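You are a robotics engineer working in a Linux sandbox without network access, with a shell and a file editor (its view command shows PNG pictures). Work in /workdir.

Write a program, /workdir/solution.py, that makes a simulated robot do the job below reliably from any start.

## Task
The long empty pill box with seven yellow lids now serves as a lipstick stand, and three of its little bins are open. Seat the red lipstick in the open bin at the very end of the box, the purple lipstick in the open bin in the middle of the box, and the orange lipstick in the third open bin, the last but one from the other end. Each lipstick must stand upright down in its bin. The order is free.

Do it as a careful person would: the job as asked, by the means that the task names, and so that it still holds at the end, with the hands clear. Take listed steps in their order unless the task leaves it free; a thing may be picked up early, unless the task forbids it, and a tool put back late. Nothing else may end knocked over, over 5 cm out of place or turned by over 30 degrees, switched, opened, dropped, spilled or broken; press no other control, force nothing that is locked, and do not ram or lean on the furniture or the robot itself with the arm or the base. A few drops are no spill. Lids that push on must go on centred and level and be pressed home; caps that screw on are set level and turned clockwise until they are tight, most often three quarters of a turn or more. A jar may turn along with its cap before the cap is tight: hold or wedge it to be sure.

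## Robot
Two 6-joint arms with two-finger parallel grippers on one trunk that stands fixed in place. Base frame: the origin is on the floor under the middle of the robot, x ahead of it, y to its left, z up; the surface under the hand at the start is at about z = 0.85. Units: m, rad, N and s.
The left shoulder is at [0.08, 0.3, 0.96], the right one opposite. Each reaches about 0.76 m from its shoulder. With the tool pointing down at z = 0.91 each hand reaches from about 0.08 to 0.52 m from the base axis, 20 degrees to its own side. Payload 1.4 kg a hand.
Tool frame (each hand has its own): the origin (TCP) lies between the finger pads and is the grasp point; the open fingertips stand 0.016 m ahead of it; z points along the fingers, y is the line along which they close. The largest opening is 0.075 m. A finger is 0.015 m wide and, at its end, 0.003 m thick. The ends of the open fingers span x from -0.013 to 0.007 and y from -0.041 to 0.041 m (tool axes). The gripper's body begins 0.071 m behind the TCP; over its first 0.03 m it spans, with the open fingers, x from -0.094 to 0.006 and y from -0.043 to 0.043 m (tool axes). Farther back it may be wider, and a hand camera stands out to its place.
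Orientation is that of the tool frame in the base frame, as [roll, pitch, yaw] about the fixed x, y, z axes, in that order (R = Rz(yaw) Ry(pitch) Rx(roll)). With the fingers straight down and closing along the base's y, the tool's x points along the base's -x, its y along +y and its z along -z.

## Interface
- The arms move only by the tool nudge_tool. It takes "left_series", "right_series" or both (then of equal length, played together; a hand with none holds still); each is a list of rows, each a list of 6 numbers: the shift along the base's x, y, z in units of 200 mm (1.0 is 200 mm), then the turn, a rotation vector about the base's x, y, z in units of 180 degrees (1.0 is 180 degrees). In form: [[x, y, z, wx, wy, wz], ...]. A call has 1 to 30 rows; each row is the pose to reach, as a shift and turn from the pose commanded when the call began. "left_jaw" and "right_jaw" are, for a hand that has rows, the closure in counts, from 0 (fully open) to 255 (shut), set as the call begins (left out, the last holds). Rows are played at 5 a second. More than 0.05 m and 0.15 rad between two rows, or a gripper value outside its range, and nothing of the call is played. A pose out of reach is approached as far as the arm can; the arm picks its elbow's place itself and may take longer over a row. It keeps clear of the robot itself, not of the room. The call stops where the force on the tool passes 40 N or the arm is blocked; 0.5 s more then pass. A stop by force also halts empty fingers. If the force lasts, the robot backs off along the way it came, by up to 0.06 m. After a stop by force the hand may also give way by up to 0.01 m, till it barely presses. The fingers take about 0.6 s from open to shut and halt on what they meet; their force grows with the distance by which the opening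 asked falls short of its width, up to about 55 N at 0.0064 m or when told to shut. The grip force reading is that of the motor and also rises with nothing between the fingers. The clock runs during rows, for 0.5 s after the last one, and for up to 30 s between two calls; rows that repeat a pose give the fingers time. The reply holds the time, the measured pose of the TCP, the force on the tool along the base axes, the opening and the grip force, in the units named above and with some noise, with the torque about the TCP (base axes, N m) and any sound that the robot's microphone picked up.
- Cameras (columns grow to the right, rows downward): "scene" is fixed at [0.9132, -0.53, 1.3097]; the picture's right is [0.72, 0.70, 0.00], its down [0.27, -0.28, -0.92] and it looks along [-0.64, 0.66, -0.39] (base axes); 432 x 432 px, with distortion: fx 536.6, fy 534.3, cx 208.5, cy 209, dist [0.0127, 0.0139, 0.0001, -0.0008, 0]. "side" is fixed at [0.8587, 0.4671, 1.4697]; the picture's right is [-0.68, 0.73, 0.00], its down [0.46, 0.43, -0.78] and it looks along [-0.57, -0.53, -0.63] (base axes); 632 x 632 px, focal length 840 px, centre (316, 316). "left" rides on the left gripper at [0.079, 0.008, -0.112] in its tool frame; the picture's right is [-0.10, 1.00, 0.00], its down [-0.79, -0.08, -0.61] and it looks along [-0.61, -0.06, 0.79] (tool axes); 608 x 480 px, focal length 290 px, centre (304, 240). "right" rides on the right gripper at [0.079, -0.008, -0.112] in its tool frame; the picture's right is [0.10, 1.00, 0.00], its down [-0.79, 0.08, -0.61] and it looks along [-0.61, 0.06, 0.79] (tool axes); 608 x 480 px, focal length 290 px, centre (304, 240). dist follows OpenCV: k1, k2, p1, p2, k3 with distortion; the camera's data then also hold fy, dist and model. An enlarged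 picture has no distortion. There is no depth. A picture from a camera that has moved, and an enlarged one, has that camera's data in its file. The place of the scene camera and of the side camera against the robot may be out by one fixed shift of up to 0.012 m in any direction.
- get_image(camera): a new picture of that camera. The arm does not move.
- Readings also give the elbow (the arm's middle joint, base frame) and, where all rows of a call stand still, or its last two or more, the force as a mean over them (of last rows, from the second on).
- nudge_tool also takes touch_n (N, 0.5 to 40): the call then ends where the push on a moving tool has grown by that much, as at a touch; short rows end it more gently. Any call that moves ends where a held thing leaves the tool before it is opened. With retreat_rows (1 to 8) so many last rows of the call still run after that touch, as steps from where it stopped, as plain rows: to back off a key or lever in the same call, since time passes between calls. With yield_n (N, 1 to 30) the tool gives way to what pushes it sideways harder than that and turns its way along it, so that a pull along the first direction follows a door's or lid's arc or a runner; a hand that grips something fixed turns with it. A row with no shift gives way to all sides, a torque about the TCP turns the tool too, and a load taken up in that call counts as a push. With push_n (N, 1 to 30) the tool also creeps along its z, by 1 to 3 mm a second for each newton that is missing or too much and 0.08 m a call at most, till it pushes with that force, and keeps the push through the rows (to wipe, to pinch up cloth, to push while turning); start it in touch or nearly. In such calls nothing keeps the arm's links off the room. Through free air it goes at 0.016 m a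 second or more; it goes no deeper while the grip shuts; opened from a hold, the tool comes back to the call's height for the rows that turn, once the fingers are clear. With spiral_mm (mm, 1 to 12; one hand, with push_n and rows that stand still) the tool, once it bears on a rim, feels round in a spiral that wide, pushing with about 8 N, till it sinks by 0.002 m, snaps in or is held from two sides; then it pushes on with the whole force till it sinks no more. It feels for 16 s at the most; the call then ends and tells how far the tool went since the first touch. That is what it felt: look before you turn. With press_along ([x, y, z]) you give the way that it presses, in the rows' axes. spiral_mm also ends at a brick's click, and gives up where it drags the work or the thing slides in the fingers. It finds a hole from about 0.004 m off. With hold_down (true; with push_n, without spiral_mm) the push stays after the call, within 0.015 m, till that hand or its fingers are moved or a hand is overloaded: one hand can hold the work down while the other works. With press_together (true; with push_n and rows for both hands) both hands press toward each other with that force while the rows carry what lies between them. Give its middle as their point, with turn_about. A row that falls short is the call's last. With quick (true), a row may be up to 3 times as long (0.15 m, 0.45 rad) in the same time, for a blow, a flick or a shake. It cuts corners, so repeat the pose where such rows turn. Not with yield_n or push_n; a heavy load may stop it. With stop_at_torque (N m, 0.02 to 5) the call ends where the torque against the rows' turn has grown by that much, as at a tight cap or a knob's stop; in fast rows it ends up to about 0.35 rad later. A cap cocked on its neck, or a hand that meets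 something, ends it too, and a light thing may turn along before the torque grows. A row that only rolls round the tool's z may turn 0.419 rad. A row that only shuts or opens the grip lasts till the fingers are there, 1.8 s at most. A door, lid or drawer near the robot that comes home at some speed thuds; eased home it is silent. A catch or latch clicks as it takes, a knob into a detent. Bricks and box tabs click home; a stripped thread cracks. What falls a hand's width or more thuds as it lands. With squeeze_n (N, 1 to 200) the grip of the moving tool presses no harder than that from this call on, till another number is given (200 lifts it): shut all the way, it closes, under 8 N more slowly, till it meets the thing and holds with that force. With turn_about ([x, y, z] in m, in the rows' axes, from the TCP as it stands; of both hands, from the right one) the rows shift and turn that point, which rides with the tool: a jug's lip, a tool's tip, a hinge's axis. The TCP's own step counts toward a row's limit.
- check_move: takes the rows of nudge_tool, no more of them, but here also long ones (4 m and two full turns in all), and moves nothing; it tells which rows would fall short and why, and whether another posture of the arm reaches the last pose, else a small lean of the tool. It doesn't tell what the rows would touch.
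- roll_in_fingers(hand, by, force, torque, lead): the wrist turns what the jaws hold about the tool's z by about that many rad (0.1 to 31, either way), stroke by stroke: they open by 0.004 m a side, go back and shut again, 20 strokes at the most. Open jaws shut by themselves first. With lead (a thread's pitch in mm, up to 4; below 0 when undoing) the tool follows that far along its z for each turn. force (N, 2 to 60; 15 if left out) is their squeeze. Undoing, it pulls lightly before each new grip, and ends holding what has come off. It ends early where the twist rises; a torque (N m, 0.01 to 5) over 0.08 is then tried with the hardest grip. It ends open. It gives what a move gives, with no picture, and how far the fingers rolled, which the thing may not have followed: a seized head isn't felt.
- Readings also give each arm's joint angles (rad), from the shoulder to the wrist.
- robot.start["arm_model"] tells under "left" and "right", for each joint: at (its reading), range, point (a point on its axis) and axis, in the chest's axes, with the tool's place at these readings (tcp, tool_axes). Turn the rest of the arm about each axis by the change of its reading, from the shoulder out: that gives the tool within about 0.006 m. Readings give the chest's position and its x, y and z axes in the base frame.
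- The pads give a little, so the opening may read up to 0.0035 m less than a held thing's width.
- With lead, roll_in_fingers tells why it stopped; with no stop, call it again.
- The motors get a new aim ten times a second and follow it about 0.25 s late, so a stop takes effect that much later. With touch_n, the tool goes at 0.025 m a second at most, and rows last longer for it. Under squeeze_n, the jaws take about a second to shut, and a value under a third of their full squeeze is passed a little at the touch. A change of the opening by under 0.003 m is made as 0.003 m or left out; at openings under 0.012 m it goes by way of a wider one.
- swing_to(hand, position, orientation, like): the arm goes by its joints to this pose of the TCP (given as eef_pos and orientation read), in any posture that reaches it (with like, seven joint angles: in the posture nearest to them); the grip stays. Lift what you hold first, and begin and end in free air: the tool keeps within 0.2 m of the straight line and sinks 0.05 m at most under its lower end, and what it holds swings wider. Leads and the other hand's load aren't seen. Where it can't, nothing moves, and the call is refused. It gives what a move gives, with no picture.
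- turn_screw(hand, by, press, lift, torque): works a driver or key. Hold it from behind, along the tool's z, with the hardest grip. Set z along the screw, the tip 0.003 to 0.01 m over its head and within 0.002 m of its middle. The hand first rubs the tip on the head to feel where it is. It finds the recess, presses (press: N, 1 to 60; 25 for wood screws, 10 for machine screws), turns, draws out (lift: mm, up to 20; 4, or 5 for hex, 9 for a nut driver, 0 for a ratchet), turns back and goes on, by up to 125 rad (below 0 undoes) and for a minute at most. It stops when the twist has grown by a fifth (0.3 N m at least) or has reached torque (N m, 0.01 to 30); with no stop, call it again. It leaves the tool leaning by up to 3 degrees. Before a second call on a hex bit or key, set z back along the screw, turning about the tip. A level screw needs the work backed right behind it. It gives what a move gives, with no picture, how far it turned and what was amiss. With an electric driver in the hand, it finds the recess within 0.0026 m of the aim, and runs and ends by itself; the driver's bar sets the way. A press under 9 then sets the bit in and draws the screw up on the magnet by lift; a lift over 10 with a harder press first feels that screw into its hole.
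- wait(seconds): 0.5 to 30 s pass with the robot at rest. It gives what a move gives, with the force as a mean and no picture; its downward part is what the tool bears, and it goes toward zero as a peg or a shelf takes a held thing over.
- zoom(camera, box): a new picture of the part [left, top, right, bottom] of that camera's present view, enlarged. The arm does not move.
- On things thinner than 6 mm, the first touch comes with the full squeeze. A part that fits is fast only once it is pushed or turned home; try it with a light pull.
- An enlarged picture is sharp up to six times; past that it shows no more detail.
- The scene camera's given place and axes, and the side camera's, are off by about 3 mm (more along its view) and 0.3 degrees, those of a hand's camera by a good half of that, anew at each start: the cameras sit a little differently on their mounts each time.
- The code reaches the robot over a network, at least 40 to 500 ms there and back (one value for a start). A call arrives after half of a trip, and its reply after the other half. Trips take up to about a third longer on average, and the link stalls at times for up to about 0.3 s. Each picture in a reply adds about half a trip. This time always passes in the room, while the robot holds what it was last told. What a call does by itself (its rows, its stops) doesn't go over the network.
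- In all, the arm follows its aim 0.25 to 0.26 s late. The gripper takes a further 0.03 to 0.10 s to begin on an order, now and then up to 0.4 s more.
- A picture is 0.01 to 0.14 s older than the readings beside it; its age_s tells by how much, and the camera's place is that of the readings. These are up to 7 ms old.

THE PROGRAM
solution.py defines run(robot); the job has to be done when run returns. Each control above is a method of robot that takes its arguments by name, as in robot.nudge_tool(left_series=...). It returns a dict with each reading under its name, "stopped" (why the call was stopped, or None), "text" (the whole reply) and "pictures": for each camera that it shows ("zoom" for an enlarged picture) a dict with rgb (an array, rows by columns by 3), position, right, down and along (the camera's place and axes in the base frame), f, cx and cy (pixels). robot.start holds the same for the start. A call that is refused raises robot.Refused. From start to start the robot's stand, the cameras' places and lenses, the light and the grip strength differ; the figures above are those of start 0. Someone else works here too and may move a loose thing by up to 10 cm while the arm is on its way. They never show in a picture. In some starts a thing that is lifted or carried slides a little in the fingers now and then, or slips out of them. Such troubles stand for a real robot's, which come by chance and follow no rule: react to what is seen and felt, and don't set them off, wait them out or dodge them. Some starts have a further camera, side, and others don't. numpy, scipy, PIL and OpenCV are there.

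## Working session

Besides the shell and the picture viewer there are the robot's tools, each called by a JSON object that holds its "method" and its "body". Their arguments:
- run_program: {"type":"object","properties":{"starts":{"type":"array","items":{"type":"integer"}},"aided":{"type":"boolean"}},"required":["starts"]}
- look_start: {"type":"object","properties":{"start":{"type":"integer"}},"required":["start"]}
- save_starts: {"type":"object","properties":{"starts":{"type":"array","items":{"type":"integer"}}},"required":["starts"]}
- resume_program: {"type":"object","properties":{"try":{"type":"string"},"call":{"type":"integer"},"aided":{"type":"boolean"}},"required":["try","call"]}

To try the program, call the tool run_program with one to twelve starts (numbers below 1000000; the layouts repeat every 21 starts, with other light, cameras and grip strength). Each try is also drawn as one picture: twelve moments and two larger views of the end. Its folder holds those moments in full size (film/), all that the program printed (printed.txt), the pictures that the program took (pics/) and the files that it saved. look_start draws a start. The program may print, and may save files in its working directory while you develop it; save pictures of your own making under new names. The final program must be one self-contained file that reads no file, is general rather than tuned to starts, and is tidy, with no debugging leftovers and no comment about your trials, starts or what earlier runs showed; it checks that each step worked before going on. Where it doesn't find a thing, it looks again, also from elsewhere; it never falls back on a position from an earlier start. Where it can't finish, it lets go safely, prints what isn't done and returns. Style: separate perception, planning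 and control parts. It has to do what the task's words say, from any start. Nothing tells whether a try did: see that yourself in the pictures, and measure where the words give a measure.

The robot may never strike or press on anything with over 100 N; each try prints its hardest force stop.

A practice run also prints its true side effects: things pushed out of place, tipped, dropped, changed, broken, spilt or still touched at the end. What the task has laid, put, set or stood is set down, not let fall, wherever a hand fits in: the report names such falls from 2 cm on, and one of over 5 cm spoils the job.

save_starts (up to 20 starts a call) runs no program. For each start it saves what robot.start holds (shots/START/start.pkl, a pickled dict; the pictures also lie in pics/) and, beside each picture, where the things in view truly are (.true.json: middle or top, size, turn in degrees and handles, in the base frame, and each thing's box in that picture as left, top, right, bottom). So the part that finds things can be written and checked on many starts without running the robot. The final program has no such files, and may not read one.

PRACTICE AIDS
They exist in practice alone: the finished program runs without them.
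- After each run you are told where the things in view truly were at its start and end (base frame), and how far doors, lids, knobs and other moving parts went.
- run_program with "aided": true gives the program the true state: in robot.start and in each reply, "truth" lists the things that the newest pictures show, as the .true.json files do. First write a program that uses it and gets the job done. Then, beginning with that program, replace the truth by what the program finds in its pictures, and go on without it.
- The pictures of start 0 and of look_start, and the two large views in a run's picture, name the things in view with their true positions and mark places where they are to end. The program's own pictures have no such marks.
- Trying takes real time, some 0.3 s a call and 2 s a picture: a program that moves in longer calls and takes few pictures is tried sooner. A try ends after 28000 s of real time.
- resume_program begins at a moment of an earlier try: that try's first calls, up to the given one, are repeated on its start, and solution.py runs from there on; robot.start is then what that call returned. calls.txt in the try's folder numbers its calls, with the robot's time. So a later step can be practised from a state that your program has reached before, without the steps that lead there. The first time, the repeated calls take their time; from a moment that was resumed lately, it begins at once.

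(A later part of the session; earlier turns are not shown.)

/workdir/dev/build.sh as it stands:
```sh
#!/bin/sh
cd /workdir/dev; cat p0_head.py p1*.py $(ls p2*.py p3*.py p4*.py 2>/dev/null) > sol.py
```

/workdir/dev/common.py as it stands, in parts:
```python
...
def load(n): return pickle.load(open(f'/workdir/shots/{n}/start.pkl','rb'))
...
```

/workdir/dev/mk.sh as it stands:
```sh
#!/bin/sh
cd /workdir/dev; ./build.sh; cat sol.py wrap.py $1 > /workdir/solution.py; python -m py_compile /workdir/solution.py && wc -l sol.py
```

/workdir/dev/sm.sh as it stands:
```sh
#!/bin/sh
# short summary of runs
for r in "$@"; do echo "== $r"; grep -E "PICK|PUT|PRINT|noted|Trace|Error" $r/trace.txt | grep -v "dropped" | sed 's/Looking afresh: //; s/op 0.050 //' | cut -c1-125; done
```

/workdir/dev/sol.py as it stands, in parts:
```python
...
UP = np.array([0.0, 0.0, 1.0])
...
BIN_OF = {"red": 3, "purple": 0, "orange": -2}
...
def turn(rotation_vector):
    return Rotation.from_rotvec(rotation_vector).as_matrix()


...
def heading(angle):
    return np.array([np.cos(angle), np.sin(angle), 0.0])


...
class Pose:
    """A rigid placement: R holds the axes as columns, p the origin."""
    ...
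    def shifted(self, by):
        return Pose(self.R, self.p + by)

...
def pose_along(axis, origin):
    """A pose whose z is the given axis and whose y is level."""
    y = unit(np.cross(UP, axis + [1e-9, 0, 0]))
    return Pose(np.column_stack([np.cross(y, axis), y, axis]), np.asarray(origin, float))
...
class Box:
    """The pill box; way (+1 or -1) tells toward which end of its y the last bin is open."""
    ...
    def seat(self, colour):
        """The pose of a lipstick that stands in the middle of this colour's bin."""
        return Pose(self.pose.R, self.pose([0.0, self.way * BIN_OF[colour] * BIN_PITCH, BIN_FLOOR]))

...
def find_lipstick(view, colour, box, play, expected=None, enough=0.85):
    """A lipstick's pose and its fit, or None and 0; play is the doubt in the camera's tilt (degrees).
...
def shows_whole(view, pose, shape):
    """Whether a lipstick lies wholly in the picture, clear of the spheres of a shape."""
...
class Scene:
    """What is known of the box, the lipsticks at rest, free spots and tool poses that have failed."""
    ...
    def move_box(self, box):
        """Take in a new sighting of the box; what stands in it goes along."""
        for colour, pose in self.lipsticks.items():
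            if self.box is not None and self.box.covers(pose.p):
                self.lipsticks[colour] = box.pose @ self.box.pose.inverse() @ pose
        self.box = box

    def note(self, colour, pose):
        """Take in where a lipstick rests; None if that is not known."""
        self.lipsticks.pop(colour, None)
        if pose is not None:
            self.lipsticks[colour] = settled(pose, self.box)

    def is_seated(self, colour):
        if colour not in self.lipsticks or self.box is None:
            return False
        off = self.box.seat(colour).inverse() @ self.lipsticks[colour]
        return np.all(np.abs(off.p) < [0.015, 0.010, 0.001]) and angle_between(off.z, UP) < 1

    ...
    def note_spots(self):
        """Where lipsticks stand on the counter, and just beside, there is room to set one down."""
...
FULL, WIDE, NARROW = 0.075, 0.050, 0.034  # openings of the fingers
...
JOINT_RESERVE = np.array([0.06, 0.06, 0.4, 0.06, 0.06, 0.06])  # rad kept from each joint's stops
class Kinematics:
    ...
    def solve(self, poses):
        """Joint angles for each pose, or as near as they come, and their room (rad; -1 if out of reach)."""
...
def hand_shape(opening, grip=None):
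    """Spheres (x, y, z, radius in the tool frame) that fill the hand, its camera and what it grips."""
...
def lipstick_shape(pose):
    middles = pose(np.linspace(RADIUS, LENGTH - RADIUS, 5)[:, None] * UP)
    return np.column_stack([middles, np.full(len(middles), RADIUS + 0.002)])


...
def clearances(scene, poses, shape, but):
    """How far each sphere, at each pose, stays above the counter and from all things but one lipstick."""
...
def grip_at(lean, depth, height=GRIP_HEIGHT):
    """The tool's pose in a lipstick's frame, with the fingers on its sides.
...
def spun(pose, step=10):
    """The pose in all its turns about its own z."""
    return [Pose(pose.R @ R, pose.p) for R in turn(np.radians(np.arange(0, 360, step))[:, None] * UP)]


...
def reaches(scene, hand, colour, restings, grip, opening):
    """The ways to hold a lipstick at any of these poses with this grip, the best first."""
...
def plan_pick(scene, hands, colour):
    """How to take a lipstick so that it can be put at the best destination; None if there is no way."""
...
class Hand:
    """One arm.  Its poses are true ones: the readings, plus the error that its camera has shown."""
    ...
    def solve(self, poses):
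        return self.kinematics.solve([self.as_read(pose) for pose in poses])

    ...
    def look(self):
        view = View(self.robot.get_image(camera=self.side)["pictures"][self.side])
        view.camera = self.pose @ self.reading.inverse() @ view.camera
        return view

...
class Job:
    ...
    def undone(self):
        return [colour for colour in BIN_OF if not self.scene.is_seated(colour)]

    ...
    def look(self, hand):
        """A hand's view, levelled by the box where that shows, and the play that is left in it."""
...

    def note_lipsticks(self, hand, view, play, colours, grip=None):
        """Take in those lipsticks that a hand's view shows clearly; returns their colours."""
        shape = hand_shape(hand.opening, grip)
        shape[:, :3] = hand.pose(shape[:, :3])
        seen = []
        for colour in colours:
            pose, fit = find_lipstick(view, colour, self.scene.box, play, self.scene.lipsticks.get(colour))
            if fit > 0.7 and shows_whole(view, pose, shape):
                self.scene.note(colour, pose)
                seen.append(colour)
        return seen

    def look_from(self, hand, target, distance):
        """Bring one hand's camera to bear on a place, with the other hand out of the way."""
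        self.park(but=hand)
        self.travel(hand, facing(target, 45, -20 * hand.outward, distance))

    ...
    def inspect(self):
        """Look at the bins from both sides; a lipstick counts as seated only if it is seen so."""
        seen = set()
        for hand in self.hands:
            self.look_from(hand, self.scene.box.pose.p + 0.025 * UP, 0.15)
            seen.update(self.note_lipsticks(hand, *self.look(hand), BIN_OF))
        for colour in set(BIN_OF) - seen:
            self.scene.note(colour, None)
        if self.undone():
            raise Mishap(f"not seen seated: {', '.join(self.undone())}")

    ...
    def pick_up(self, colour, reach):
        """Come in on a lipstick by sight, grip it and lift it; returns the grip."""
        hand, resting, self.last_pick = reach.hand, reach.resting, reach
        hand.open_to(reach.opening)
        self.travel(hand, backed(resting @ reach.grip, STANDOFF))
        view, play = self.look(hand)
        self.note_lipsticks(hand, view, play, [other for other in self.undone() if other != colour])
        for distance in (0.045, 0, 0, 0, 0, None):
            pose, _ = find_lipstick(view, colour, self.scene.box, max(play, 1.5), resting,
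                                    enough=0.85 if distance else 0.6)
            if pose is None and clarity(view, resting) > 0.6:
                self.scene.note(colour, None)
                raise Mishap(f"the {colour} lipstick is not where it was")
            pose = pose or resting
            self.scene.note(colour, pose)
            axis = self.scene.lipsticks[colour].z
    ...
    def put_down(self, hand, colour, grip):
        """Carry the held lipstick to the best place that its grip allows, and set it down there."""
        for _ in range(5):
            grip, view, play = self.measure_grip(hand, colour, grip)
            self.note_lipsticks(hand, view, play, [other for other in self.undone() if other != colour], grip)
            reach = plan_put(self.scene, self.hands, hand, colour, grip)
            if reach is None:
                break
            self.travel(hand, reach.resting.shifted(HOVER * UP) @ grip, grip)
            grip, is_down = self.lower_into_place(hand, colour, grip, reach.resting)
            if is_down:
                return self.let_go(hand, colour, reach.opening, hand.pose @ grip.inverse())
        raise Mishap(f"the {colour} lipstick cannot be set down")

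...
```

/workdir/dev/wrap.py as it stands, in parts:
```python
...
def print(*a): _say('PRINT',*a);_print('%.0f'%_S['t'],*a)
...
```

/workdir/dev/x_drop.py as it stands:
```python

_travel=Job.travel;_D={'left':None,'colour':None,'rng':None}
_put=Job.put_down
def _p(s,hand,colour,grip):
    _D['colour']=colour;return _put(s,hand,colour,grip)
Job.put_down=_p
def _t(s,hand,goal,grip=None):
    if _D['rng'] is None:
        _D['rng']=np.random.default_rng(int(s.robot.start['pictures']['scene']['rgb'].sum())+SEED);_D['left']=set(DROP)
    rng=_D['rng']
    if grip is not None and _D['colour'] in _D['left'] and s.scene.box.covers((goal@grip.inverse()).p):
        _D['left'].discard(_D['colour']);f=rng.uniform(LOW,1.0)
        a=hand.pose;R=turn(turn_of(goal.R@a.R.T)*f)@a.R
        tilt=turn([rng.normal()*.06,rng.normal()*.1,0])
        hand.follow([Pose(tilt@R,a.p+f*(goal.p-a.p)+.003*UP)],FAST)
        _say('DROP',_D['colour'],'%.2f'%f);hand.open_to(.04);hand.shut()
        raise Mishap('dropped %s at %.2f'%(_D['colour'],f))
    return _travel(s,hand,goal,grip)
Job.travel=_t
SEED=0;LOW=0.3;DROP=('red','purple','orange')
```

View /workdir/view/v.png

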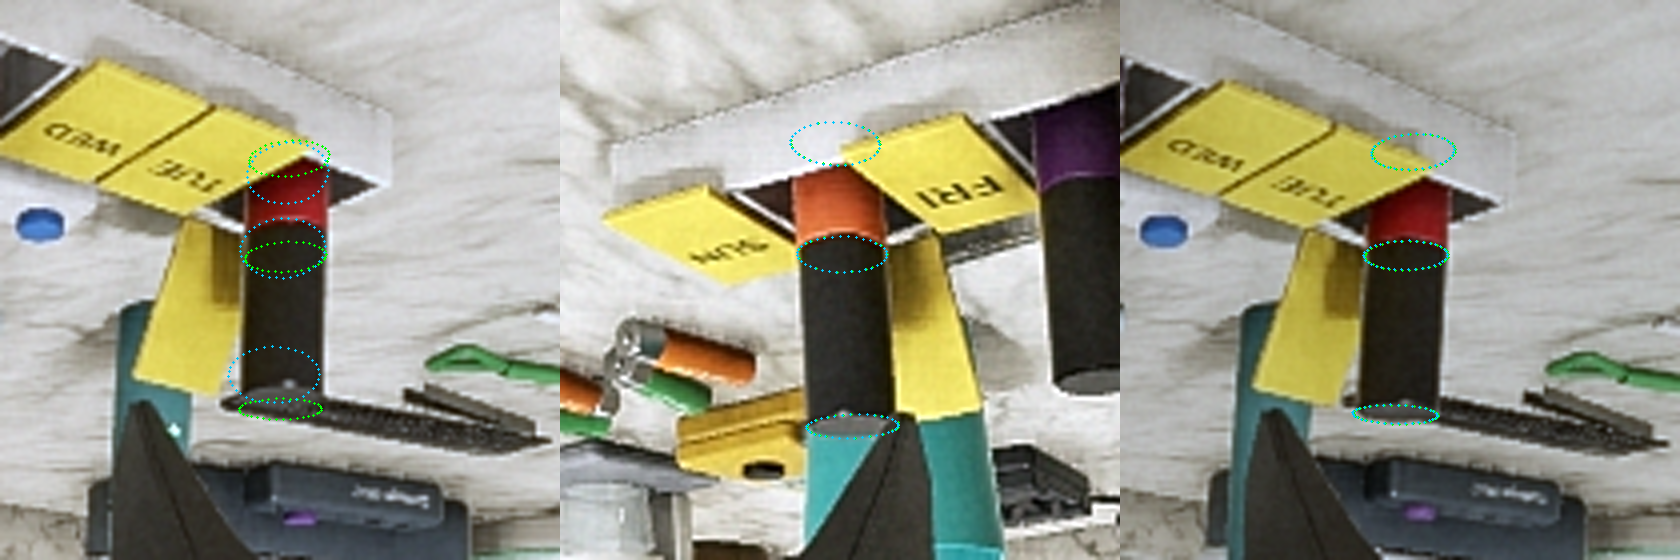

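```bash
cd /workdir/dev; python - <<'E'
def sub(f,a,b):
    s=open(f).read();assert s.count(a)==1,(f,a,s.count(a));open(f,'w').write(s.replace(a,b))
sub('p4_task.py','''    def note_lipsticks(self, hand, view, play, colours, grip=None):
        """Take in those lipsticks that a hand's view shows clearly; returns their colours."""
        shape = hand_shape(hand.opening, grip)
        shape[:, :3] = hand.pose(shape[:, :3])
        seen = []
        for colour in colours:
            pose, fit = find_lipstick(view, colour, self.scene.box, play, self.scene.lipsticks.get(colour))
            if fit > 0.7 and shows_whole(view, pose, shape):
                self.scene.note(colour, pose)
                seen.append(colour)
        return seen
''','''    def clear_sightings(self, hand, view, play, colours, grip=None):
        """Colour, pose and fit of each of these lipsticks that a hand's view shows clearly."""
        shape = hand_shape(hand.opening, grip)
        shape[:, :3] = hand.pose(shape[:, :3])
        for colour in colours:
            pose, fit = find_lipstick(view, colour, self.scene.box, play, self.scene.lipsticks.get(colour))
            if fit > 0.7 and shows_whole(view, pose, shape):
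                yield colour, pose, fit

    def note_others(self, hand, view, play, but, grip=None):
        others = [colour for colour in self.undone() if colour != but]
        for colour, pose, _ in self.clear_sightings(hand, view, play, others, grip):
            self.scene.note(colour, pose)
''')
sub('p4_task.py','''        seen = set()
        for hand in self.hands:
            self.look_from(hand, self.scene.box.pose.p + 0.025 * UP, 0.15)
            seen.update(self.note_lipsticks(hand, *self.look(hand), BIN_OF))
        for colour in set(BIN_OF) - seen:
            self.scene.note(colour, None)
''','''        best_fits = {}
        for hand in self.hands:
            self.look_from(hand, self.scene.box.pose.p + 0.025 * UP, 0.15)
            for colour, pose, fit in self.clear_sightings(hand, *self.look(hand), BIN_OF):
                if fit > best_fits.get(colour, 0):
                    best_fits[colour] = fit
                    self.scene.note(colour, pose)
        for colour in BIN_OF.keys() - best_fits:
            self.scene.note(colour, None)
''')
sub('p4_task.py','''        self.note_lipsticks(hand, view, play, [other for other in self.undone() if other != colour])
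''','''        self.note_others(hand, view, play, colour)
''')
sub('p4_task.py','''            self.note_lipsticks(hand, view, play, [other for other in self.undone() if other != colour], grip)
''','''            self.note_others(hand, view, play, colour, grip)
''')
E
cat > x_moved.py <<'E'

_init=Job.__init__
def _i(s,robot):
    _init(s,robot);s.fixed_cameras=['scene'];s._rng=np.random.default_rng(int(robot.start['pictures']['scene']['rgb'].sum()));s._todo={'red':'lip','purple':'box','orange':'box'}
Job.__init__=_i
def _off(s): return heading(s._rng.uniform(0,6.28))*s._rng.uniform(.04,.1)
_move=Job.move
def _m(s,colour):
    if s._todo.get(colour)=='lip' and colour in s.scene.lipsticks:
        del s._todo[colour];d=_off(s);d[0]=-abs(d[0]);s.scene.lipsticks[colour]=s.scene.lipsticks[colour].shifted(d);print('stale',colour,d.round(3))
    return _move(s,colour)
Job.move=_m
_pp=plan_put
def plan_put(scene,hands,hand,colour,grip):
    s=_J[0]
    if s._todo.get(colour)=='box':
        del s._todo[colour];d=_off(s)*[.3,1,0];b=scene.box;real=dict(scene.lipsticks)
        scene.move_box(Box(Pose(turn(s._rng.normal()*.15*UP)@b.pose.R,b.pose.p+d),b.way));print('stale box',colour,d.round(3))
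    return _pp(scene,hands,hand,colour,grip)
_J=[];_w=Job.work
def _work(s): _J.append(s);return _w(s)
Job.work=_work
E
./mk.sh x_moved.py
cat > t_plan4.py <<'E'
from common import *
from sol import *
from multiprocessing import Pool
class R: start=load(0)
def go(k):
    rng=np.random.default_rng(k);hands=[Hand(R,s) for s in('left','right')]
    x,y=((.58,0),(.63,0),(.58,.05),(.63,.05))[k%4];sc=Scene();d=heading(rng.uniform(0,6.28))*rng.uniform(.07,.1)
    mv=k//4%4
    sc.box=Box(Pose(turn(rng.uniform(-.4,.4)*UP*(mv==3)),np.array([x,y,.85])+d*(mv==3)),1)
    for i,(c,dy) in enumerate(zip(BIN_OF,(.12,0,-.12))): sc.note(c,pose_along(UP,np.array([x-.1,y+dy,.85])+d*(mv==i)))
    sh=lipstick_shape(pose_along(UP,np.zeros(3)))
    if min(clearances(sc,[p],sh,c)[1].min() for c,p in sc.lipsticks.items())<.003: return None
    sc.note_spots();left=list(BIN_OF);hist=[]
    for c in left*3:
        if sc.is_seated(c): continue
        r=plan_pick(sc,hands,c)
        if r is None: hist.append(c+' nopick');continue
        sc.note(c,None);p=plan_put(sc,hands,r.hand,c,r.grip);sc.note(c,p.resting)
        if not sc.is_seated(c): hist.append(c+' via')
    return k,mv,d.round(3),x,y,all(map(sc.is_seated,left)),hist
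if __name__=='__main__':
    res=[r for r in Pool(2).map(go,range(96),1) if r];print(len(res),sum(r[5] for r in res))
    for r in res:
        if r[6]: print(r)
E
time python t_plan4.py
```

```text
1337 sol.py
81 78
(29, 3, array([0.081, 0.026, 0.   ]), 0.63, 0, False, ['purple via', 'orange via', 'purple via', 'orange via', 'purple via', 'orange via'])
(79, 3, array([ 0.063, -0.035,  0.   ]), 0.63, 0.05, False, ['orange via', 'orange via', 'orange via'])
(93, 3, array([ 0.086, -0.008,  0.   ]), 0.63, 0, False, ['purple via', 'purple via', 'purple via'])
real	2m56.845s
user	5m38.648s
sys	0m4.933s
```

{"method": "run_program", "body": {"starts": [61,62,63,64]}}

```text
start 61: the program ran to its end; ended at 179 s after 93 calls; force stops 0; side effects: none; picture: runs/018_start61/film.png
truly, at the start (base frame, m): red lipstick middle [0.48, 0.12, 0.882], turned -90.0 degrees; monday cell of the morning pill box top [0.58, 0.095, 0.853], turned -90.0 degrees; purple lipstick middle [0.48, 0.0, 0.882], turned -90.0 degrees; thursday cell of the morning pill box top [0.58, 0.0, 0.853], turned -90.0 degrees; orange lipstick middle [0.48, -0.12, 0.882], turned -90.0 degrees; saturday cell of the morning pill box top [0.58, -0.063, 0.853], turned -90.0 degrees; lipstick cap middle [0.48, -0.12, 0.899], turned -90.0 degrees; lipstick cap middle [0.48, 0.12, 0.899], turned -90.0 degrees; oils drawer middle [0.571, 0.314, 0.716], slid to 0.0 (shut 0.0, open 0.312); sunday lid of the morning pill box middle [0.577, -0.095, 0.872], turned to -0.0 degrees (shut 0.0, open 115.0); battery drawer middle [0.571, -0.164, 0.716], slid to 0.0 (shut 0.0, open 0.312); rechargeable battery middle [0.672, -0.199, 0.857], turned -82.0 degrees; monday lid of the morning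 pill box middle [0.611, 0.095, 0.892], turned to 115.0 degrees (shut 0.0, open 115.0); tuesday lid of the morning pill box middle [0.577, 0.064, 0.872], turned to -0.0 degrees (shut 0.0, open 115.0); monday lid of the evening pill box middle [0.466, -0.605, 0.872], turned to -0.0 degrees (shut 0.0, open 115.0); lipstick cap middle [0.48, 0.0, 0.899], turned -90.0 degrees
truly, at the end (base frame, m): red lipstick middle [0.579, 0.094, 0.885], turned -71.0 degrees; monday cell of the morning pill box top [0.58, 0.095, 0.853], turned -90.0 degrees; purple lipstick middle [0.58, 0.001, 0.885], turned -113.0 degrees; thursday cell of the morning pill box top [0.58, 0.0, 0.853], turned -90.0 degrees; orange lipstick middle [0.578, -0.067, 0.885], turned -101.0 degrees; saturday cell of the morning pill box top [0.58, -0.063, 0.853], turned -90.0 degrees; lipstick cap middle [0.579, 0.094, 0.902], turned -71.0 degrees; sunday lid of the morning pill box middle [0.577, -0.095, 0.872], turned to -0.0 degrees (shut 0.0, open 115.0); lipstick cap middle [0.578, -0.067, 0.902], turned -101.0 degrees; cuticle pusher middle [0.655, 0.298, 0.854], turned -86.0 degrees; rechargeable battery middle [0.672, -0.259, 0.857], turned 80.0 degrees; monday lid of the morning pill box middle [0.611, 0.095, 0.892], turned to 115.0 degrees (shut 0.0, open 115.0); tuesday lid of the morning pill box middle [0.577, 0.064, 0.872], turned to -0.0 degrees (shut 0.0, open 115.0); rechargeable battery middle [0.672, -0.199, 0.857], turned -82.0 degrees; rechargeable battery middle [0.688, -0.291, 0.857], turned -70.0 degrees; saturday lid of the morning pill box middle [0.611, -0.063, 0.892], turned to 115.0 degrees (shut 0.0, open 115.0)
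truly, parts that move: oils drawer slides from 0 (shut) to 312 (open) mm: 0 at the start, 0 to 0 on the way, 0 at the end; sunday lid of the morning pill box turns from 0 (shut) to 115 (open) degrees: -0 at the start, -0 to -0 on the way, -0 at the end; battery drawer slides from 0 (shut) to 312 (open) mm: 0 at the start, 0 to 0 on the way, 0 at the end; monday lid of the morning pill box turns from 0 (shut) to 115 (open) degrees: 115 at the start, 115 to 115 on the way, 115 at the end; tuesday lid of the morning pill box turns from 0 (shut) to 115 (open) degrees: -0 at the start, -0 to -0 on the way, -0 at the end; monday lid of the evening pill box turns from 0 (shut) to 115 (open) degrees: -0 at the start, -0 to -0 on the way, -0 at the end; saturday lid of the morning pill box turns from 0 (shut) to 115 (open) degrees: 115 at the start, 115 to 115 on the way, 115 at the end; friday lid of the morning pill box turns from 0 (shut) to 115 (open) degrees: -0 at the start, -0 to -0 on the way, -0 at the end
12 stale red [-0.023 -0.043  0.   ]
22 Looking afresh: the red lipstick has moved.
54 stale box purple [-0.01   0.031  0.   ]
95 stale box orange [0.006 0.054 0.   ]
179 All three lipsticks stand in their bins.

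start 62: the program ran to its end; ended at 177 s after 94 calls; force stops 0; side effects: none; picture: runs/018_start62/film.png
truly, at the start (base frame, m): red lipstick middle [0.48, 0.12, 0.882], turned -90.0 degrees; monday cell of the morning pill box top [0.58, 0.095, 0.853], turned -90.0 degrees; purple lipstick middle [0.48, 0.0, 0.882], turned -90.0 degrees; thursday cell of the morning pill box top [0.58, 0.0, 0.853], turned -90.0 degrees; orange lipstick middle [0.48, -0.12, 0.882], turned -90.0 degrees; saturday cell of the morning pill box top [0.58, -0.063, 0.853], turned -90.0 degrees; lipstick cap middle [0.48, 0.12, 0.899], turned -90.0 degrees; lipstick cap middle [0.48, -0.12, 0.899], turned -90.0 degrees; oils drawer middle [0.571, 0.314, 0.716], slid to 0.0 (shut 0.0, open 0.312); cuticle pusher middle [0.655, 0.298, 0.854], turned -86.0 degrees; sunday lid of the morning pill box middle [0.577, -0.095, 0.872], turned to -0.0 degrees (shut 0.0, open 115.0); battery drawer middle [0.571, -0.164, 0.716], slid to 0.0 (shut 0.0, open 0.312); rechargeable battery middle [0.672, -0.259, 0.857], turned 80.0 degrees; monday lid of the morning pill box middle [0.611, 0.095, 0.892], turned to 115.0 degrees (shut 0.0, open 115.0); tuesday lid of the morning pill box middle [0.577, 0.064, 0.872], turned to -0.0 degrees (shut 0.0, open 115.0); rechargeable battery middle [0.688, -0.291, 0.857], turned -70.0 degrees
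truly, at the end (base frame, m): red lipstick middle [0.579, 0.096, 0.885], turned -81.0 degrees; monday cell of the morning pill box top [0.58, 0.095, 0.853], turned -90.0 degrees; purple lipstick middle [0.58, 0.001, 0.885], turned -81.0 degrees; thursday cell of the morning pill box top [0.58, 0.0, 0.853], turned -90.0 degrees; orange lipstick middle [0.58, -0.064, 0.885], turned -104.0 degrees; saturday cell of the morning pill box top [0.58, -0.063, 0.853], turned -90.0 degrees; lipstick cap middle [0.579, 0.096, 0.902], turned -81.0 degrees; sunday lid of the morning pill box middle [0.577, -0.095, 0.872], turned to -0.0 degrees (shut 0.0, open 115.0); lipstick cap middle [0.58, -0.064, 0.902], turned -104.0 degrees; cuticle pusher middle [0.655, 0.298, 0.854], turned -86.0 degrees; rechargeable battery middle [0.672, -0.259, 0.857], turned 80.0 degrees; monday lid of the morning pill box middle [0.611, 0.095, 0.892], turned to 115.0 degrees (shut 0.0, open 115.0); rechargeable battery middle [0.688, -0.291, 0.857], turned -70.0 degrees; rechargeable battery middle [0.672, -0.199, 0.857], turned -82.0 degrees; tuesday lid of the morning pill box middle [0.577, 0.064, 0.872], turned to -0.0 degrees (shut 0.0, open 115.0); saturday lid of the morning pill box middle [0.611, -0.063, 0.892], turned to 115.0 degrees (shut 0.0, open 115.0)
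truly, parts that move: oils drawer slides from 0 (shut) to 312 (open) mm: 0 at the start, 0 to 0 on the way, 0 at the end; sunday lid of the morning pill box turns from 0 (shut) to 115 (open) degrees: -0 at the start, -0 to -0 on the way, -0 at the end; battery drawer slides from 0 (shut) to 312 (open) mm: 0 at the start, 0 to 0 on the way, 0 at the end; monday lid of the morning pill box turns from 0 (shut) to 115 (open) degrees: 115 at the start, 115 to 115 on the way, 115 at the end; tuesday lid of the morning pill box turns from 0 (shut) to 115 (open) degrees: -0 at the start, -0 to -0 on the way, -0 at the end; wednesday lid of the morning pill box turns from 0 (shut) to 115 (open) degrees: -0 at the start, -0 to -0 on the way, -0 at the end; friday lid of the morning pill box turns from 0 (shut) to 115 (open) degrees: -0 at the start, -0 to -0 on the way, -0 at the end; thursday lid of the morning pill box turns from 0 (shut) to 115 (open) degrees: 115 at the start, 115 to 115 on the way, 115 at the end
11 stale red [-0.018 -0.041  0.   ]
21 Looking afresh: the red lipstick has moved.
49 stale box purple [0.027 0.003 0.   ]
94 stale box orange [0.008 0.059 0.   ]
176 All three lipsticks stand in their bins.

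start 63: the program ran to its end; ended at 173 s after 87 calls; force stops 0; side effects: none; picture: runs/018_start63/film.png
truly, at the start (base frame, m): red lipstick middle [0.48, 0.17, 0.882], turned -90.0 degrees; monday cell of the morning pill box top [0.58, 0.145, 0.853], turned -90.0 degrees; purple lipstick middle [0.48, 0.05, 0.882], turned -90.0 degrees; thursday cell of the morning pill box top [0.58, 0.05, 0.853], turned -90.0 degrees; orange lipstick middle [0.48, -0.07, 0.882], turned -90.0 degrees; saturday cell of the morning pill box top [0.58, -0.013, 0.853], turned -90.0 degrees; lipstick cap middle [0.48, 0.17, 0.899], turned -90.0 degrees; lipstick cap middle [0.48, -0.07, 0.899], turned -90.0 degrees; oils drawer middle [0.571, 0.364, 0.716], slid to 0.0 (shut 0.0, open 0.312); tuesday lid of the morning pill box middle [0.577, 0.114, 0.872], turned to -0.0 degrees (shut 0.0, open 115.0); cuticle pusher middle [0.655, 0.348, 0.854], turned -86.0 degrees; monday lid of the morning pill box middle [0.611, 0.145, 0.892], turned to 115.0 degrees (shut 0.0, open 115.0); lipstick cap middle [0.48, 0.05, 0.899], turned -90.0 degrees; wednesday lid of the morning pill box middle [0.577, 0.082, 0.872], turned to -0.0 degrees (shut 0.0, open 115.0); rechargeable battery middle [0.672, -0.209, 0.857], turned 80.0 degrees; battery drawer middle [0.571, -0.114, 0.716], slid to 0.0 (shut 0.0, open 0.312)
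truly, at the end (base frame, m): red lipstick middle [0.578, 0.146, 0.885], turned -73.0 degrees; monday cell of the morning pill box top [0.58, 0.145, 0.853], turned -90.0 degrees; purple lipstick middle [0.581, 0.051, 0.885], turned -69.0 degrees; thursday cell of the morning pill box top [0.58, 0.05, 0.853], turned -90.0 degrees; orange lipstick middle [0.577, -0.012, 0.885], turned -100.0 degrees; saturday cell of the morning pill box top [0.58, -0.013, 0.853], turned -90.0 degrees; lipstick cap middle [0.578, 0.146, 0.902], turned -73.0 degrees; monday lid of the morning pill box middle [0.611, 0.145, 0.892], turned to 115.0 degrees (shut 0.0, open 115.0); tuesday lid of the morning pill box middle [0.577, 0.113, 0.872], turned to -0.0 degrees (shut 0.0, open 115.0); cuticle pusher middle [0.655, 0.348, 0.854], turned -86.0 degrees; wednesday lid of the morning pill box middle [0.577, 0.082, 0.872], turned to -0.0 degrees (shut 0.0, open 115.0); lipstick cap middle [0.581, 0.051, 0.902], turned -69.0 degrees; rechargeable battery middle [0.672, -0.209, 0.857], turned 80.0 degrees; sunday lid of the morning pill box middle [0.577, -0.045, 0.872], turned to -0.0 degrees (shut 0.0, open 115.0); calcium tablet middle [0.658, -0.417, 0.857], turned -90.0 degrees; rechargeable battery middle [0.688, -0.241, 0.857], turned -70.0 degrees
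truly, parts that move: oils drawer slides from 0 (shut) to 312 (open) mm: 0 at the start, 0 to 0 on the way, 0 at the end; tuesday lid of the morning pill box turns from 0 (shut) to 115 (open) degrees: -0 at the start, -0 to -0 on the way, -0 at the end; monday lid of the morning pill box turns from 0 (shut) to 115 (open) degrees: 115 at the start, 115 to 115 on the way, 115 at the end; wednesday lid of the morning pill box turns from 0 (shut) to 115 (open) degrees: -0 at the start, -0 to -0 on the way, -0 at the end; battery drawer slides from 0 (shut) to 312 (open) mm: 0 at the start, 0 to 0 on the way, 0 at the end; sunday lid of the morning pill box turns from 0 (shut) to 115 (open) degrees: -0 at the start, -0 to -0 on the way, -0 at the end; toothbrush switch slides from 0 (shut) to 8 (open) mm: -0 at the start, -0 to -0 on the way, -0 at the end; monday lid of the evening pill box turns from 0 (shut) to 115 (open) degrees: -0 at the start, -0 to -0 on the way, -0 at the end
12 stale red [-0.093 -0.024  0.   ]
22 Looking afresh: the red lipstick has moved.
50 stale box purple [0.007 0.062 0.   ]
95 stale box orange [0.021 0.012 0.   ]
173 All three lipsticks stand in their bins.

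start 64: the program ran to its end; ended at 242 s after 139 calls; force stops 0; side effects: none; picture: runs/018_start64/film.png
truly, at the start (base frame, m): red lipstick middle [0.53, 0.12, 0.882], turned -90.0 degrees; monday cell of the morning pill box top [0.63, 0.095, 0.853], turned -90.0 degrees; purple lipstick middle [0.53, 0.0, 0.882], turned -90.0 degrees; thursday cell of the morning pill box top [0.63, 0.0, 0.853], turned -90.0 degrees; orange lipstick middle [0.53, -0.12, 0.882], turned -90.0 degrees; saturday cell of the morning pill box top [0.63, -0.063, 0.853], turned -90.0 degrees; lipstick cap middle [0.53, 0.12, 0.899], turned -90.0 degrees; lipstick cap middle [0.53, -0.12, 0.899], turned -90.0 degrees; oils drawer middle [0.621, 0.314, 0.716], slid to 0.0 (shut 0.0, open 0.312); sunday lid of the morning pill box middle [0.627, -0.095, 0.872], turned to -0.0 degrees (shut 0.0, open 115.0); battery drawer middle [0.621, -0.164, 0.716], slid to 0.0 (shut 0.0, open 0.312); cuticle pusher middle [0.705, 0.298, 0.854], turned -86.0 degrees; lipstick cap middle [0.53, 0.0, 0.899], turned -90.0 degrees; rechargeable battery middle [0.722, -0.259, 0.857], turned 80.0 degrees; monday lid of the evening pill box middle [0.516, -0.605, 0.872], turned to -0.0 degrees (shut 0.0, open 115.0); tuesday lid of the morning pill box middle [0.627, 0.064, 0.872], turned to -0.0 degrees (shut 0.0, open 115.0)
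truly, at the end (base frame, m): red lipstick middle [0.629, 0.094, 0.885], turned -82.0 degrees; monday cell of the morning pill box top [0.63, 0.095, 0.853], turned -90.0 degrees; purple lipstick middle [0.632, 0.0, 0.885], turned -133.0 degrees; thursday cell of the morning pill box top [0.63, 0.0, 0.853], turned -90.0 degrees; orange lipstick middle [0.63, -0.066, 0.885], turned -101.0 degrees; saturday cell of the morning pill box top [0.63, -0.063, 0.853], turned -90.0 degrees; lipstick cap middle [0.629, 0.094, 0.902], turned -82.0 degrees; sunday lid of the morning pill box middle [0.627, -0.095, 0.872], turned to -0.0 degrees (shut 0.0, open 115.0); lipstick cap middle [0.63, -0.066, 0.902], turned -101.0 degrees; monday lid of the morning pill box middle [0.661, 0.095, 0.892], turned to 115.0 degrees (shut 0.0, open 115.0); cuticle pusher middle [0.705, 0.298, 0.854], turned -86.0 degrees; tuesday lid of the morning pill box middle [0.626, 0.064, 0.872], turned to -0.0 degrees (shut 0.0, open 115.0); rechargeable battery middle [0.722, -0.259, 0.857], turned 80.0 degrees; saturday lid of the morning pill box middle [0.661, -0.063, 0.892], turned to 115.0 degrees (shut 0.0, open 115.0); rechargeable battery middle [0.722, -0.199, 0.857], turned -82.0 degrees; rechargeable battery middle [0.738, -0.291, 0.857], turned -70.0 degrees
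truly, parts that move: oils drawer slides from 0 (shut) to 312 (open) mm: 0 at the start, 0 to 0 on the way, 0 at the end; sunday lid of the morning pill box turns from 0 (shut) to 115 (open) degrees: -0 at the start, -0 to -0 on the way, -0 at the end; battery drawer slides from 0 (shut) to 312 (open) mm: 0 at the start, 0 to 0 on the way, 0 at the end; monday lid of the evening pill box turns from 0 (shut) to 115 (open) degrees: -0 at the start, -0 to -0 on the way, -0 at the end; tuesday lid of the morning pill box turns from 0 (shut) to 115 (open) degrees: -0 at the start, -0 to -0 on the way, -0 at the end; monday lid of the morning pill box turns from 0 (shut) to 115 (open) degrees: 115 at the start, 115 to 115 on the way, 115 at the end; saturday lid of the morning pill box turns from 0 (shut) to 115 (open) degrees: 115 at the start, 115 to 115 on the way, 115 at the end; wednesday lid of the morning pill box turns from 0 (shut) to 115 (open) degrees: -0 at the start, -0 to -0 on the way, -0 at the end
12 stale red [-0.006 -0.063  0.   ]
21 Looking afresh: the red lipstick has moved.
49 stale box purple [ 0.016 -0.023  0.   ]
87 stale box orange [-0.001  0.075  0.   ]
165 Looking afresh: not seen seated: purple.
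242 All three lipsticks stand in their bins.
```

```bash
cd /workdir; dev/sm.sh runs/018_start64; awk '/INSPECT/{f=1} f' runs/018_start64/trace.txt | grep -v follow | cut -c1-130 | head -40; grep -h -E "error" runs/018_start64/trace.txt | cut -c1-90 | head -20
```

```text
== runs/018_start64
  11.7 #5   noted red [526.9 122.5 850.0] [0.0 -0.0 1.0]
  11.7 #5   noted purple [526.3 2.4 850.0] [0.0 -0.0 1.0]
  11.7 #5   noted orange [524.8 -118.3 850.0] [0.0 -0.0 1.0]
  11.7 #5 PRINT stale red [-0.006 -0.063  0.   ]
  11.7 #5 PICK red left lean 50 th 50 az -20 at [521.3 59.4 850.0] ax [0.0 -0.0 1.0] sc 3.46
  20.7 #8 PRINT the red lipstick has moved.
  26.0 #13   noted red [527.9 122.1 850.0] [-0.0 0.0 1.0]
  26.0 #13   noted purple [527.3 1.9 850.0] [0.0 0.0 1.0]
  26.0 #13   noted orange [525.9 -118.3 850.0] [-0.0 -0.0 1.0]
  26.0 #13 PICK purple right lean 55 th 55 az 20 at [527.3 1.9 850.0] ax [0.0 0.0 1.0] sc 3.45
  49.1 #26 PRINT stale box purple [ 0.016 -0.023  0.   ]
  49.1 #26 PUT purple right lean 54 th 54 az 14 at [639.8 -20.7 853.0] ax [0.0 -0.0 1.0] sc 2.88
  53.5 #29 PUT purple right lean 54 th 54 az 9 at [623.6 1.5 853.0] ax [0.0 -0.0 1.0] sc 2.82
  67.5 #39 PICK orange right lean 55 th 55 az 10 at [525.9 -118.3 850.0] ax [-0.0 -0.0 1.0] sc 3.47
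  86.7 #49 PRINT stale box orange [-0.001  0.075  0.   ]
  86.7 #49 PUT orange right lean 55 th 55 az 22 at [636.3 12.8 853.0] ax [0.0 0.0 1.0] sc 2.49
  92.3 #52 PUT orange right lean 55 th 55 az -1 at [620.8 -57.6 853.0] ax [0.0 -0.0 1.0] sc 3.45
 109.6 #64 PICK red left lean 50 th 50 az -10 at [525.9 122.2 850.0] ax [-0.0 -0.0 1.0] sc 3.48
 136.8 #78 PUT red left lean 50 th 50 az -0 at [634.2 97.1 853.0] ax [-0.0 -0.0 1.0] sc 3.47
 165.4 #93 PRINT not seen seated: purple.
 172.0 #98   noted purple [627.6 -4.1 859.2] [-0.1 0.6 0.8]
 172.0 #98 PICK purple left lean 55 th 63 az -10 at [627.6 -4.1 859.2] ax [-0.1 0.6 0.8] sc 2.38
 197.5 #111 PUT purple left lean 54 th 54 az -20 at [627.6 4.3 853.0] ax [0.0 0.0 1.0] sc 3.20
 242.2 #139 PRINT All three lipsticks stand in their bins.
 152.3 #88 INSPECT
 154.8 #90   box ('[633.1 3.2 850.2]', '[0.3 0.4 -1.1]', '0.90')
 154.8 #90   error left [4.0 0.3 6.1] [-1.6 -2.1 -1.5]
 154.8 #90   lip red ('[637.0 96.9 852.8]', '[0.1 0.4 57.3]', '0.98')
 154.8 #90   lip purple ('[641.6 -6.4 856.2]', '[-5.1 34.4 45.5]', '0.97')
 154.8 #90   lip orange ('[634.7 -65.6 853.0]', '[-0.1 -0.1 57.3]', '0.83')
 165.4 #93   box ('[623.2 4.2 849.7]', '[0.1 -0.1 -0.4]', '0.91')
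 165.4 #93   error right [-10.4 3.3 -6.1] [-0.4 0.7 -0.9]
 165.4 #93   lip red ('[623.9 100.0 852.8]', '[0.1 -0.0 57.3]', '0.77')
 165.4 #93   lip purple ('[629.9 -0.0 856.2]', '[-6.9 33.8 45.7]', '0.98')
 165.4 #93   lip orange ('[624.5 -62.3 853.0]', '[0.0 0.4 57.3]', '0.98')
 165.4 #93 PRINT Looking afresh: not seen seated: purple.
 165.4 #93 CLEAR_HANDS
 172.0 #95 SURVEY
 172.0 #96   box ('[625.5 2.3 843.0]', '[-0.0 0.0 -0.5]', '0.86')
 172.0 #96   lip purple ('[609.5 31.4 852.0]', '[14.0 -8.0 55.0]', '0.72')
 172.0 #97   box ('[629.6 -11.4 851.4]', '[-1.8 -0.0 -1.5]', '0.84')
 172.0 #97   error left [-4.9 4.3 14.0] [0.2 -2.1 -0.6]
 172.0 #97   lip purple ('[641.0 -18.4 852.7]', '[-8.0 33.8 45.6]', '0.71')
 172.0 #98   box ('[631.6 1.4 843.3]', '[-0.7 -1.1 -0.3]', '0.88')
 172.0 #98   error right [-14.0 3.0 1.6] [0.2 1.8 -1.2]
 172.0 #98   lip purple ('[627.0 -3.2 859.3]', '[-3.2 37.7 43.1]', '0.83')
 172.0 #98   noted purple [627.6 -4.1 859.2] [-0.1 0.6 0.8]
 172.0 #98 PICK purple left lean 55 th 63 az -10 at [627.6 -4.1 859.2] ax [-0.1 0.6 0.8] op 0.050 sc 2.38
 182.3 #101   box ('[627.4 7.1 853.2]', '[1.6 0.5 0.2]', '0.91')
 182.3 #101   error left [-4.9 4.3 9.0] [-1.3 -2.6 -0.6]
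 182.3 #101   lip purple ('[634.7 -3.1 857.0]', '[-2.3 34.5 45.7]', '0.97')
 185.6 #103   lip purple ('[636.1 -0.5 857.5]', '[-5.5 34.3 45.6]', '0.96')
 188.2 #105   lip purple ('[629.6 -0.5 859.3]', '[-5.6 34.2 45.6]', '0.98')
 190.8 #107   nudge [-2.4 0.2 -2.3] at [616.0 28.3 902.7]
 190.8 #108   lip purple ('[626.1 -3.8 859.6]', '[-3.5 34.5 45.6]', '0.97')
 195.0 #109 shut 0.0197
 197.5 #111   box ('[627.8 3.8 851.4]', '[-0.3 -0.1 0.1]', '0.94')
 197.5 #111   error left [-4.9 4.3 7.7] [-1.0 -2.5 -0.6]
 197.5 #111   held purple ('[628.1 -2.6 899.9]', '[-7.3 33.9 45.6]', 'slid', '[3.3 1.3 0.9]', '4.2')
 197.5 #111 PUT purple left lean 54 th 54 az -20 at [627.6 4.3 853.0] ax [0.0 0.0 1.0] op 0.050 sc 3.20
 202.0 #113   box ('[627.3 7.4 851.1]', '[0.2 -0.4 -0.3]', '0.93')
 202.0 #113   error left [-4.9 4.3 6.7] [-1.3 -2.1 -0.6]
 202.0 #113   held purple ('[626.7 3.2 896.1]', '[-0.0 1.2 57.3]', 'slid', '[0.4 -0.2 -0.2]', '1.2')
 203.2 #114   nudge [-0.0 2.7 1.0] at [621.4 7.0 950.1]
  11.7 #4   error left [0.8 0.5 7.3] [0.1 -3.0 -1.2]
  11.7 #5   error right [-12.0 3.6 -3.2] [0.2 1.0 -1.0]
  20.7 #8   error left [0.8 0.5 7.0] [-1.4 -2.5 -1.1]
  26.0 #12   error left [4.0 0.3 1.8] [-0.2 -3.7 -1.6]
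  26.0 #13   error right [-10.4 3.3 -4.9] [0.3 0.8 -0.9]
  33.9 #16   error right [-10.4 3.3 -7.1] [-0.5 0.3 -0.9]
  49.1 #26   error right [-10.4 3.3 -8.3] [-0.5 0.2 -0.9]
  53.5 #28   error right [-10.4 3.3 -6.9] [-0.3 0.8 -0.9]
  53.5 #29   error right [-10.4 3.3 -7.0] [-0.3 0.8 -0.9]
  56.0 #31   error right [-10.4 3.3 -7.1] [-0.4 0.8 -0.9]
  61.5 #36   error right [-10.4 3.3 -7.5] [-0.4 0.4 -0.9]
  67.5 #39   error right [-10.4 3.3 -7.3] [-0.4 0.6 -0.9]
  74.5 #42   error right [-10.4 3.3 -6.5] [-0.2 0.6 -0.9]
  86.7 #49   error right [-10.4 3.3 -7.0] [-0.1 0.8 -0.9]
  92.3 #51   error right [-10.4 3.3 -7.6] [-0.4 0.9 -0.9]
  92.3 #52   error right [-10.4 3.3 -7.6] [-0.4 0.9 -0.9]
  96.8 #54   error right [-10.4 3.3 -7.3] [-0.3 0.8 -0.9]
  98.3 #56   error right [-10.4 3.3 -7.4] [-0.3 0.8 -0.9]
 103.6 #61   error right [-10.4 3.3 -7.1] [-0.3 0.8 -0.9]
 109.6 #64   error right [-10.4 3.3 -6.6] [-0.3 0.6 -0.9]
```

```bash
cd /workdir/dev; cat > t_far.py <<'E'
from common import *
import sol
from sol import *
class R: start=load(0)
m=R.start['arm_model']['left'];print(np.array(m['range']).round(2).tolist(),m['at'])
for res in(.4,.25,.1):
    sol.JOINT_RESERVE[2]=res;hands=[Hand(R,s) for s in('left','right')]
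    for x in np.arange(.67,.76,.01):
        sc=Scene();sc.box=Box(Pose(np.eye(3),np.array([x,0,.85])),1)
        r=[(f[0].score,l,f[0]) for l in range(-80,85,5) if (f:=reaches(sc,hands[0],'purple',spun(sc.box.seat('purple')),grip_at(l,0),WIDE))]
        if not r: print(res,'none at',x);break
        b=max(r,key=lambda t:t[0]);print(res,round(x,2),[t[1] for t in r],round(b[0],2),hands[0].solve([b[2].resting@b[2].grip])[0].round(2))
E
python t_far.py; grep -n "reach" /workdir/runs/01[0-6]*/trace.txt | head; cat t_reach.py | head -30
```

```text
[[-2.58, 3.02], [-1.54, 2.06], [0.0, 0.0], [0.03, 3.05], [-1.54, 1.54], [0.03, 3.11], [-2.06, 2.06]] [-0.00384, 0.46583, 0.0, 1.62019, 1.06448, 1.5776, -0.00384]
0.4 0.67 [60] 2.32 [[0.52 1.05 0.86 0.21 1.87 0.18]]
0.4 0.68 [60] 1.86 [[0.47 1.08 0.82 0.2  1.68 0.06]]
0.4 none at 0.6900000000000001
0.25 0.67 [55, 60] 2.77 [[0.52 1.05 0.86 0.21 1.87 0.18]]
0.25 0.68 [60] 2.31 [[0.47 1.08 0.82 0.2  1.68 0.06]]
0.25 0.69 [60] 1.64 [[0.46 1.14 0.69 0.26 1.67 0.06]]
0.25 none at 0.7000000000000001
0.1 0.67 [55, 60] 3.05 [[0.52 1.05 0.86 0.21 1.87 0.18]]
0.1 0.68 [60] 2.72 [[0.47 1.08 0.82 0.2  1.68 0.06]]
0.1 0.69 [60] 2.09 [[0.46 1.14 0.69 0.26 1.67 0.06]]
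0.1 none at 0.7000000000000001
/workdir/runs/011_start46/trace.txt:197: 187.9 #115 PRINT Looking afresh: a pose is out of reach.
from common import *
from sol import *
s=load(15)
K={k:Kinematics(s['arm_model'][k],Pose(np.eye(3),np.array([0,0,.96]))) for k in('left','right')}
def hand(w):
    S=[]
    for z,lo,hi,t in ((.0145,-.006,.001,.003),(.008,-.011,.005,.004),(-.005,-.017,.004,.007),(-.025,-.03,.001,.012),(-.045,-.047,-.002,.018),(-.06,-.08,-.005,.024)):
        for x in np.linspace(lo,hi,3):
            for sg in(1,-1): S.append((x,sg*(w+t)/2,z,t/2))
    S+=[(x,y,-.086,.016) for x in np.linspace(-.08,-.008,4) for y in(-.028,0,.028)]
    S+=[(-.045,0,z,.036) for z in(-.12,-.15,-.18,-.21,-.24)]+[(-.083,0,-.11,.02)]
    S+=[(x,0,-.13,.008) for x in np.arange(-.01,.075,.01)]+[(.085,0,-.122,.02)]
    return np.array(S)
def tool(a,point,lean,spin,depth=0):
    ref=UP if abs(a[2])<.7 else np.array([1.,0,0])
    u=unit(ref-a*(ref@a))*(-1 if abs(a[2])<.7 else 1)
    u=turn(a*np.radians(spin))@u;l=np.radians(lean)
    z=-np.cos(l)*a+np.sin(l)*u;y=np.cross(a,u)
    return Pose(np.column_stack([np.cross(y,z),y,z]),point-depth*z)
H=hand(.045)
def clear(P): return np.array([(p(H[:,:3])[:,2]-H[:,3]).min()-.85 for p in P])
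def feas(side,P,m=.002):
    q,r=K[side].solve(P);return (r>.08)&(clear(P)>m)
if __name__=='__main__':
  leans=list(range(-70,75,10))
  print('standing: feasible spins per lean (left arm)')
  for pt in ((.63,.145),(.63,.05),(.63,-.0135),(.58,.095),(.58,-.0635),(.53,.05),(.48,0),(.48,.12),(.45,.2),(.42,.1)):
    out=[]
    for l in leans:
        sp=np.arange(-180,180,10)
```

```bash
cd /workdir/dev; sed -i 's/^SEED=.*/SEED=1;LOW=0.6;DROP=("red","purple","orange")/' x_drop.py; cat >> x_drop.py <<'E'
_init=Job.__init__
def _i(s,robot): _init(s,robot);s.fixed_cameras=['scene']
Job.__init__=_i
E
./mk.sh x_drop.py
```

```text
1337 sol.py
```

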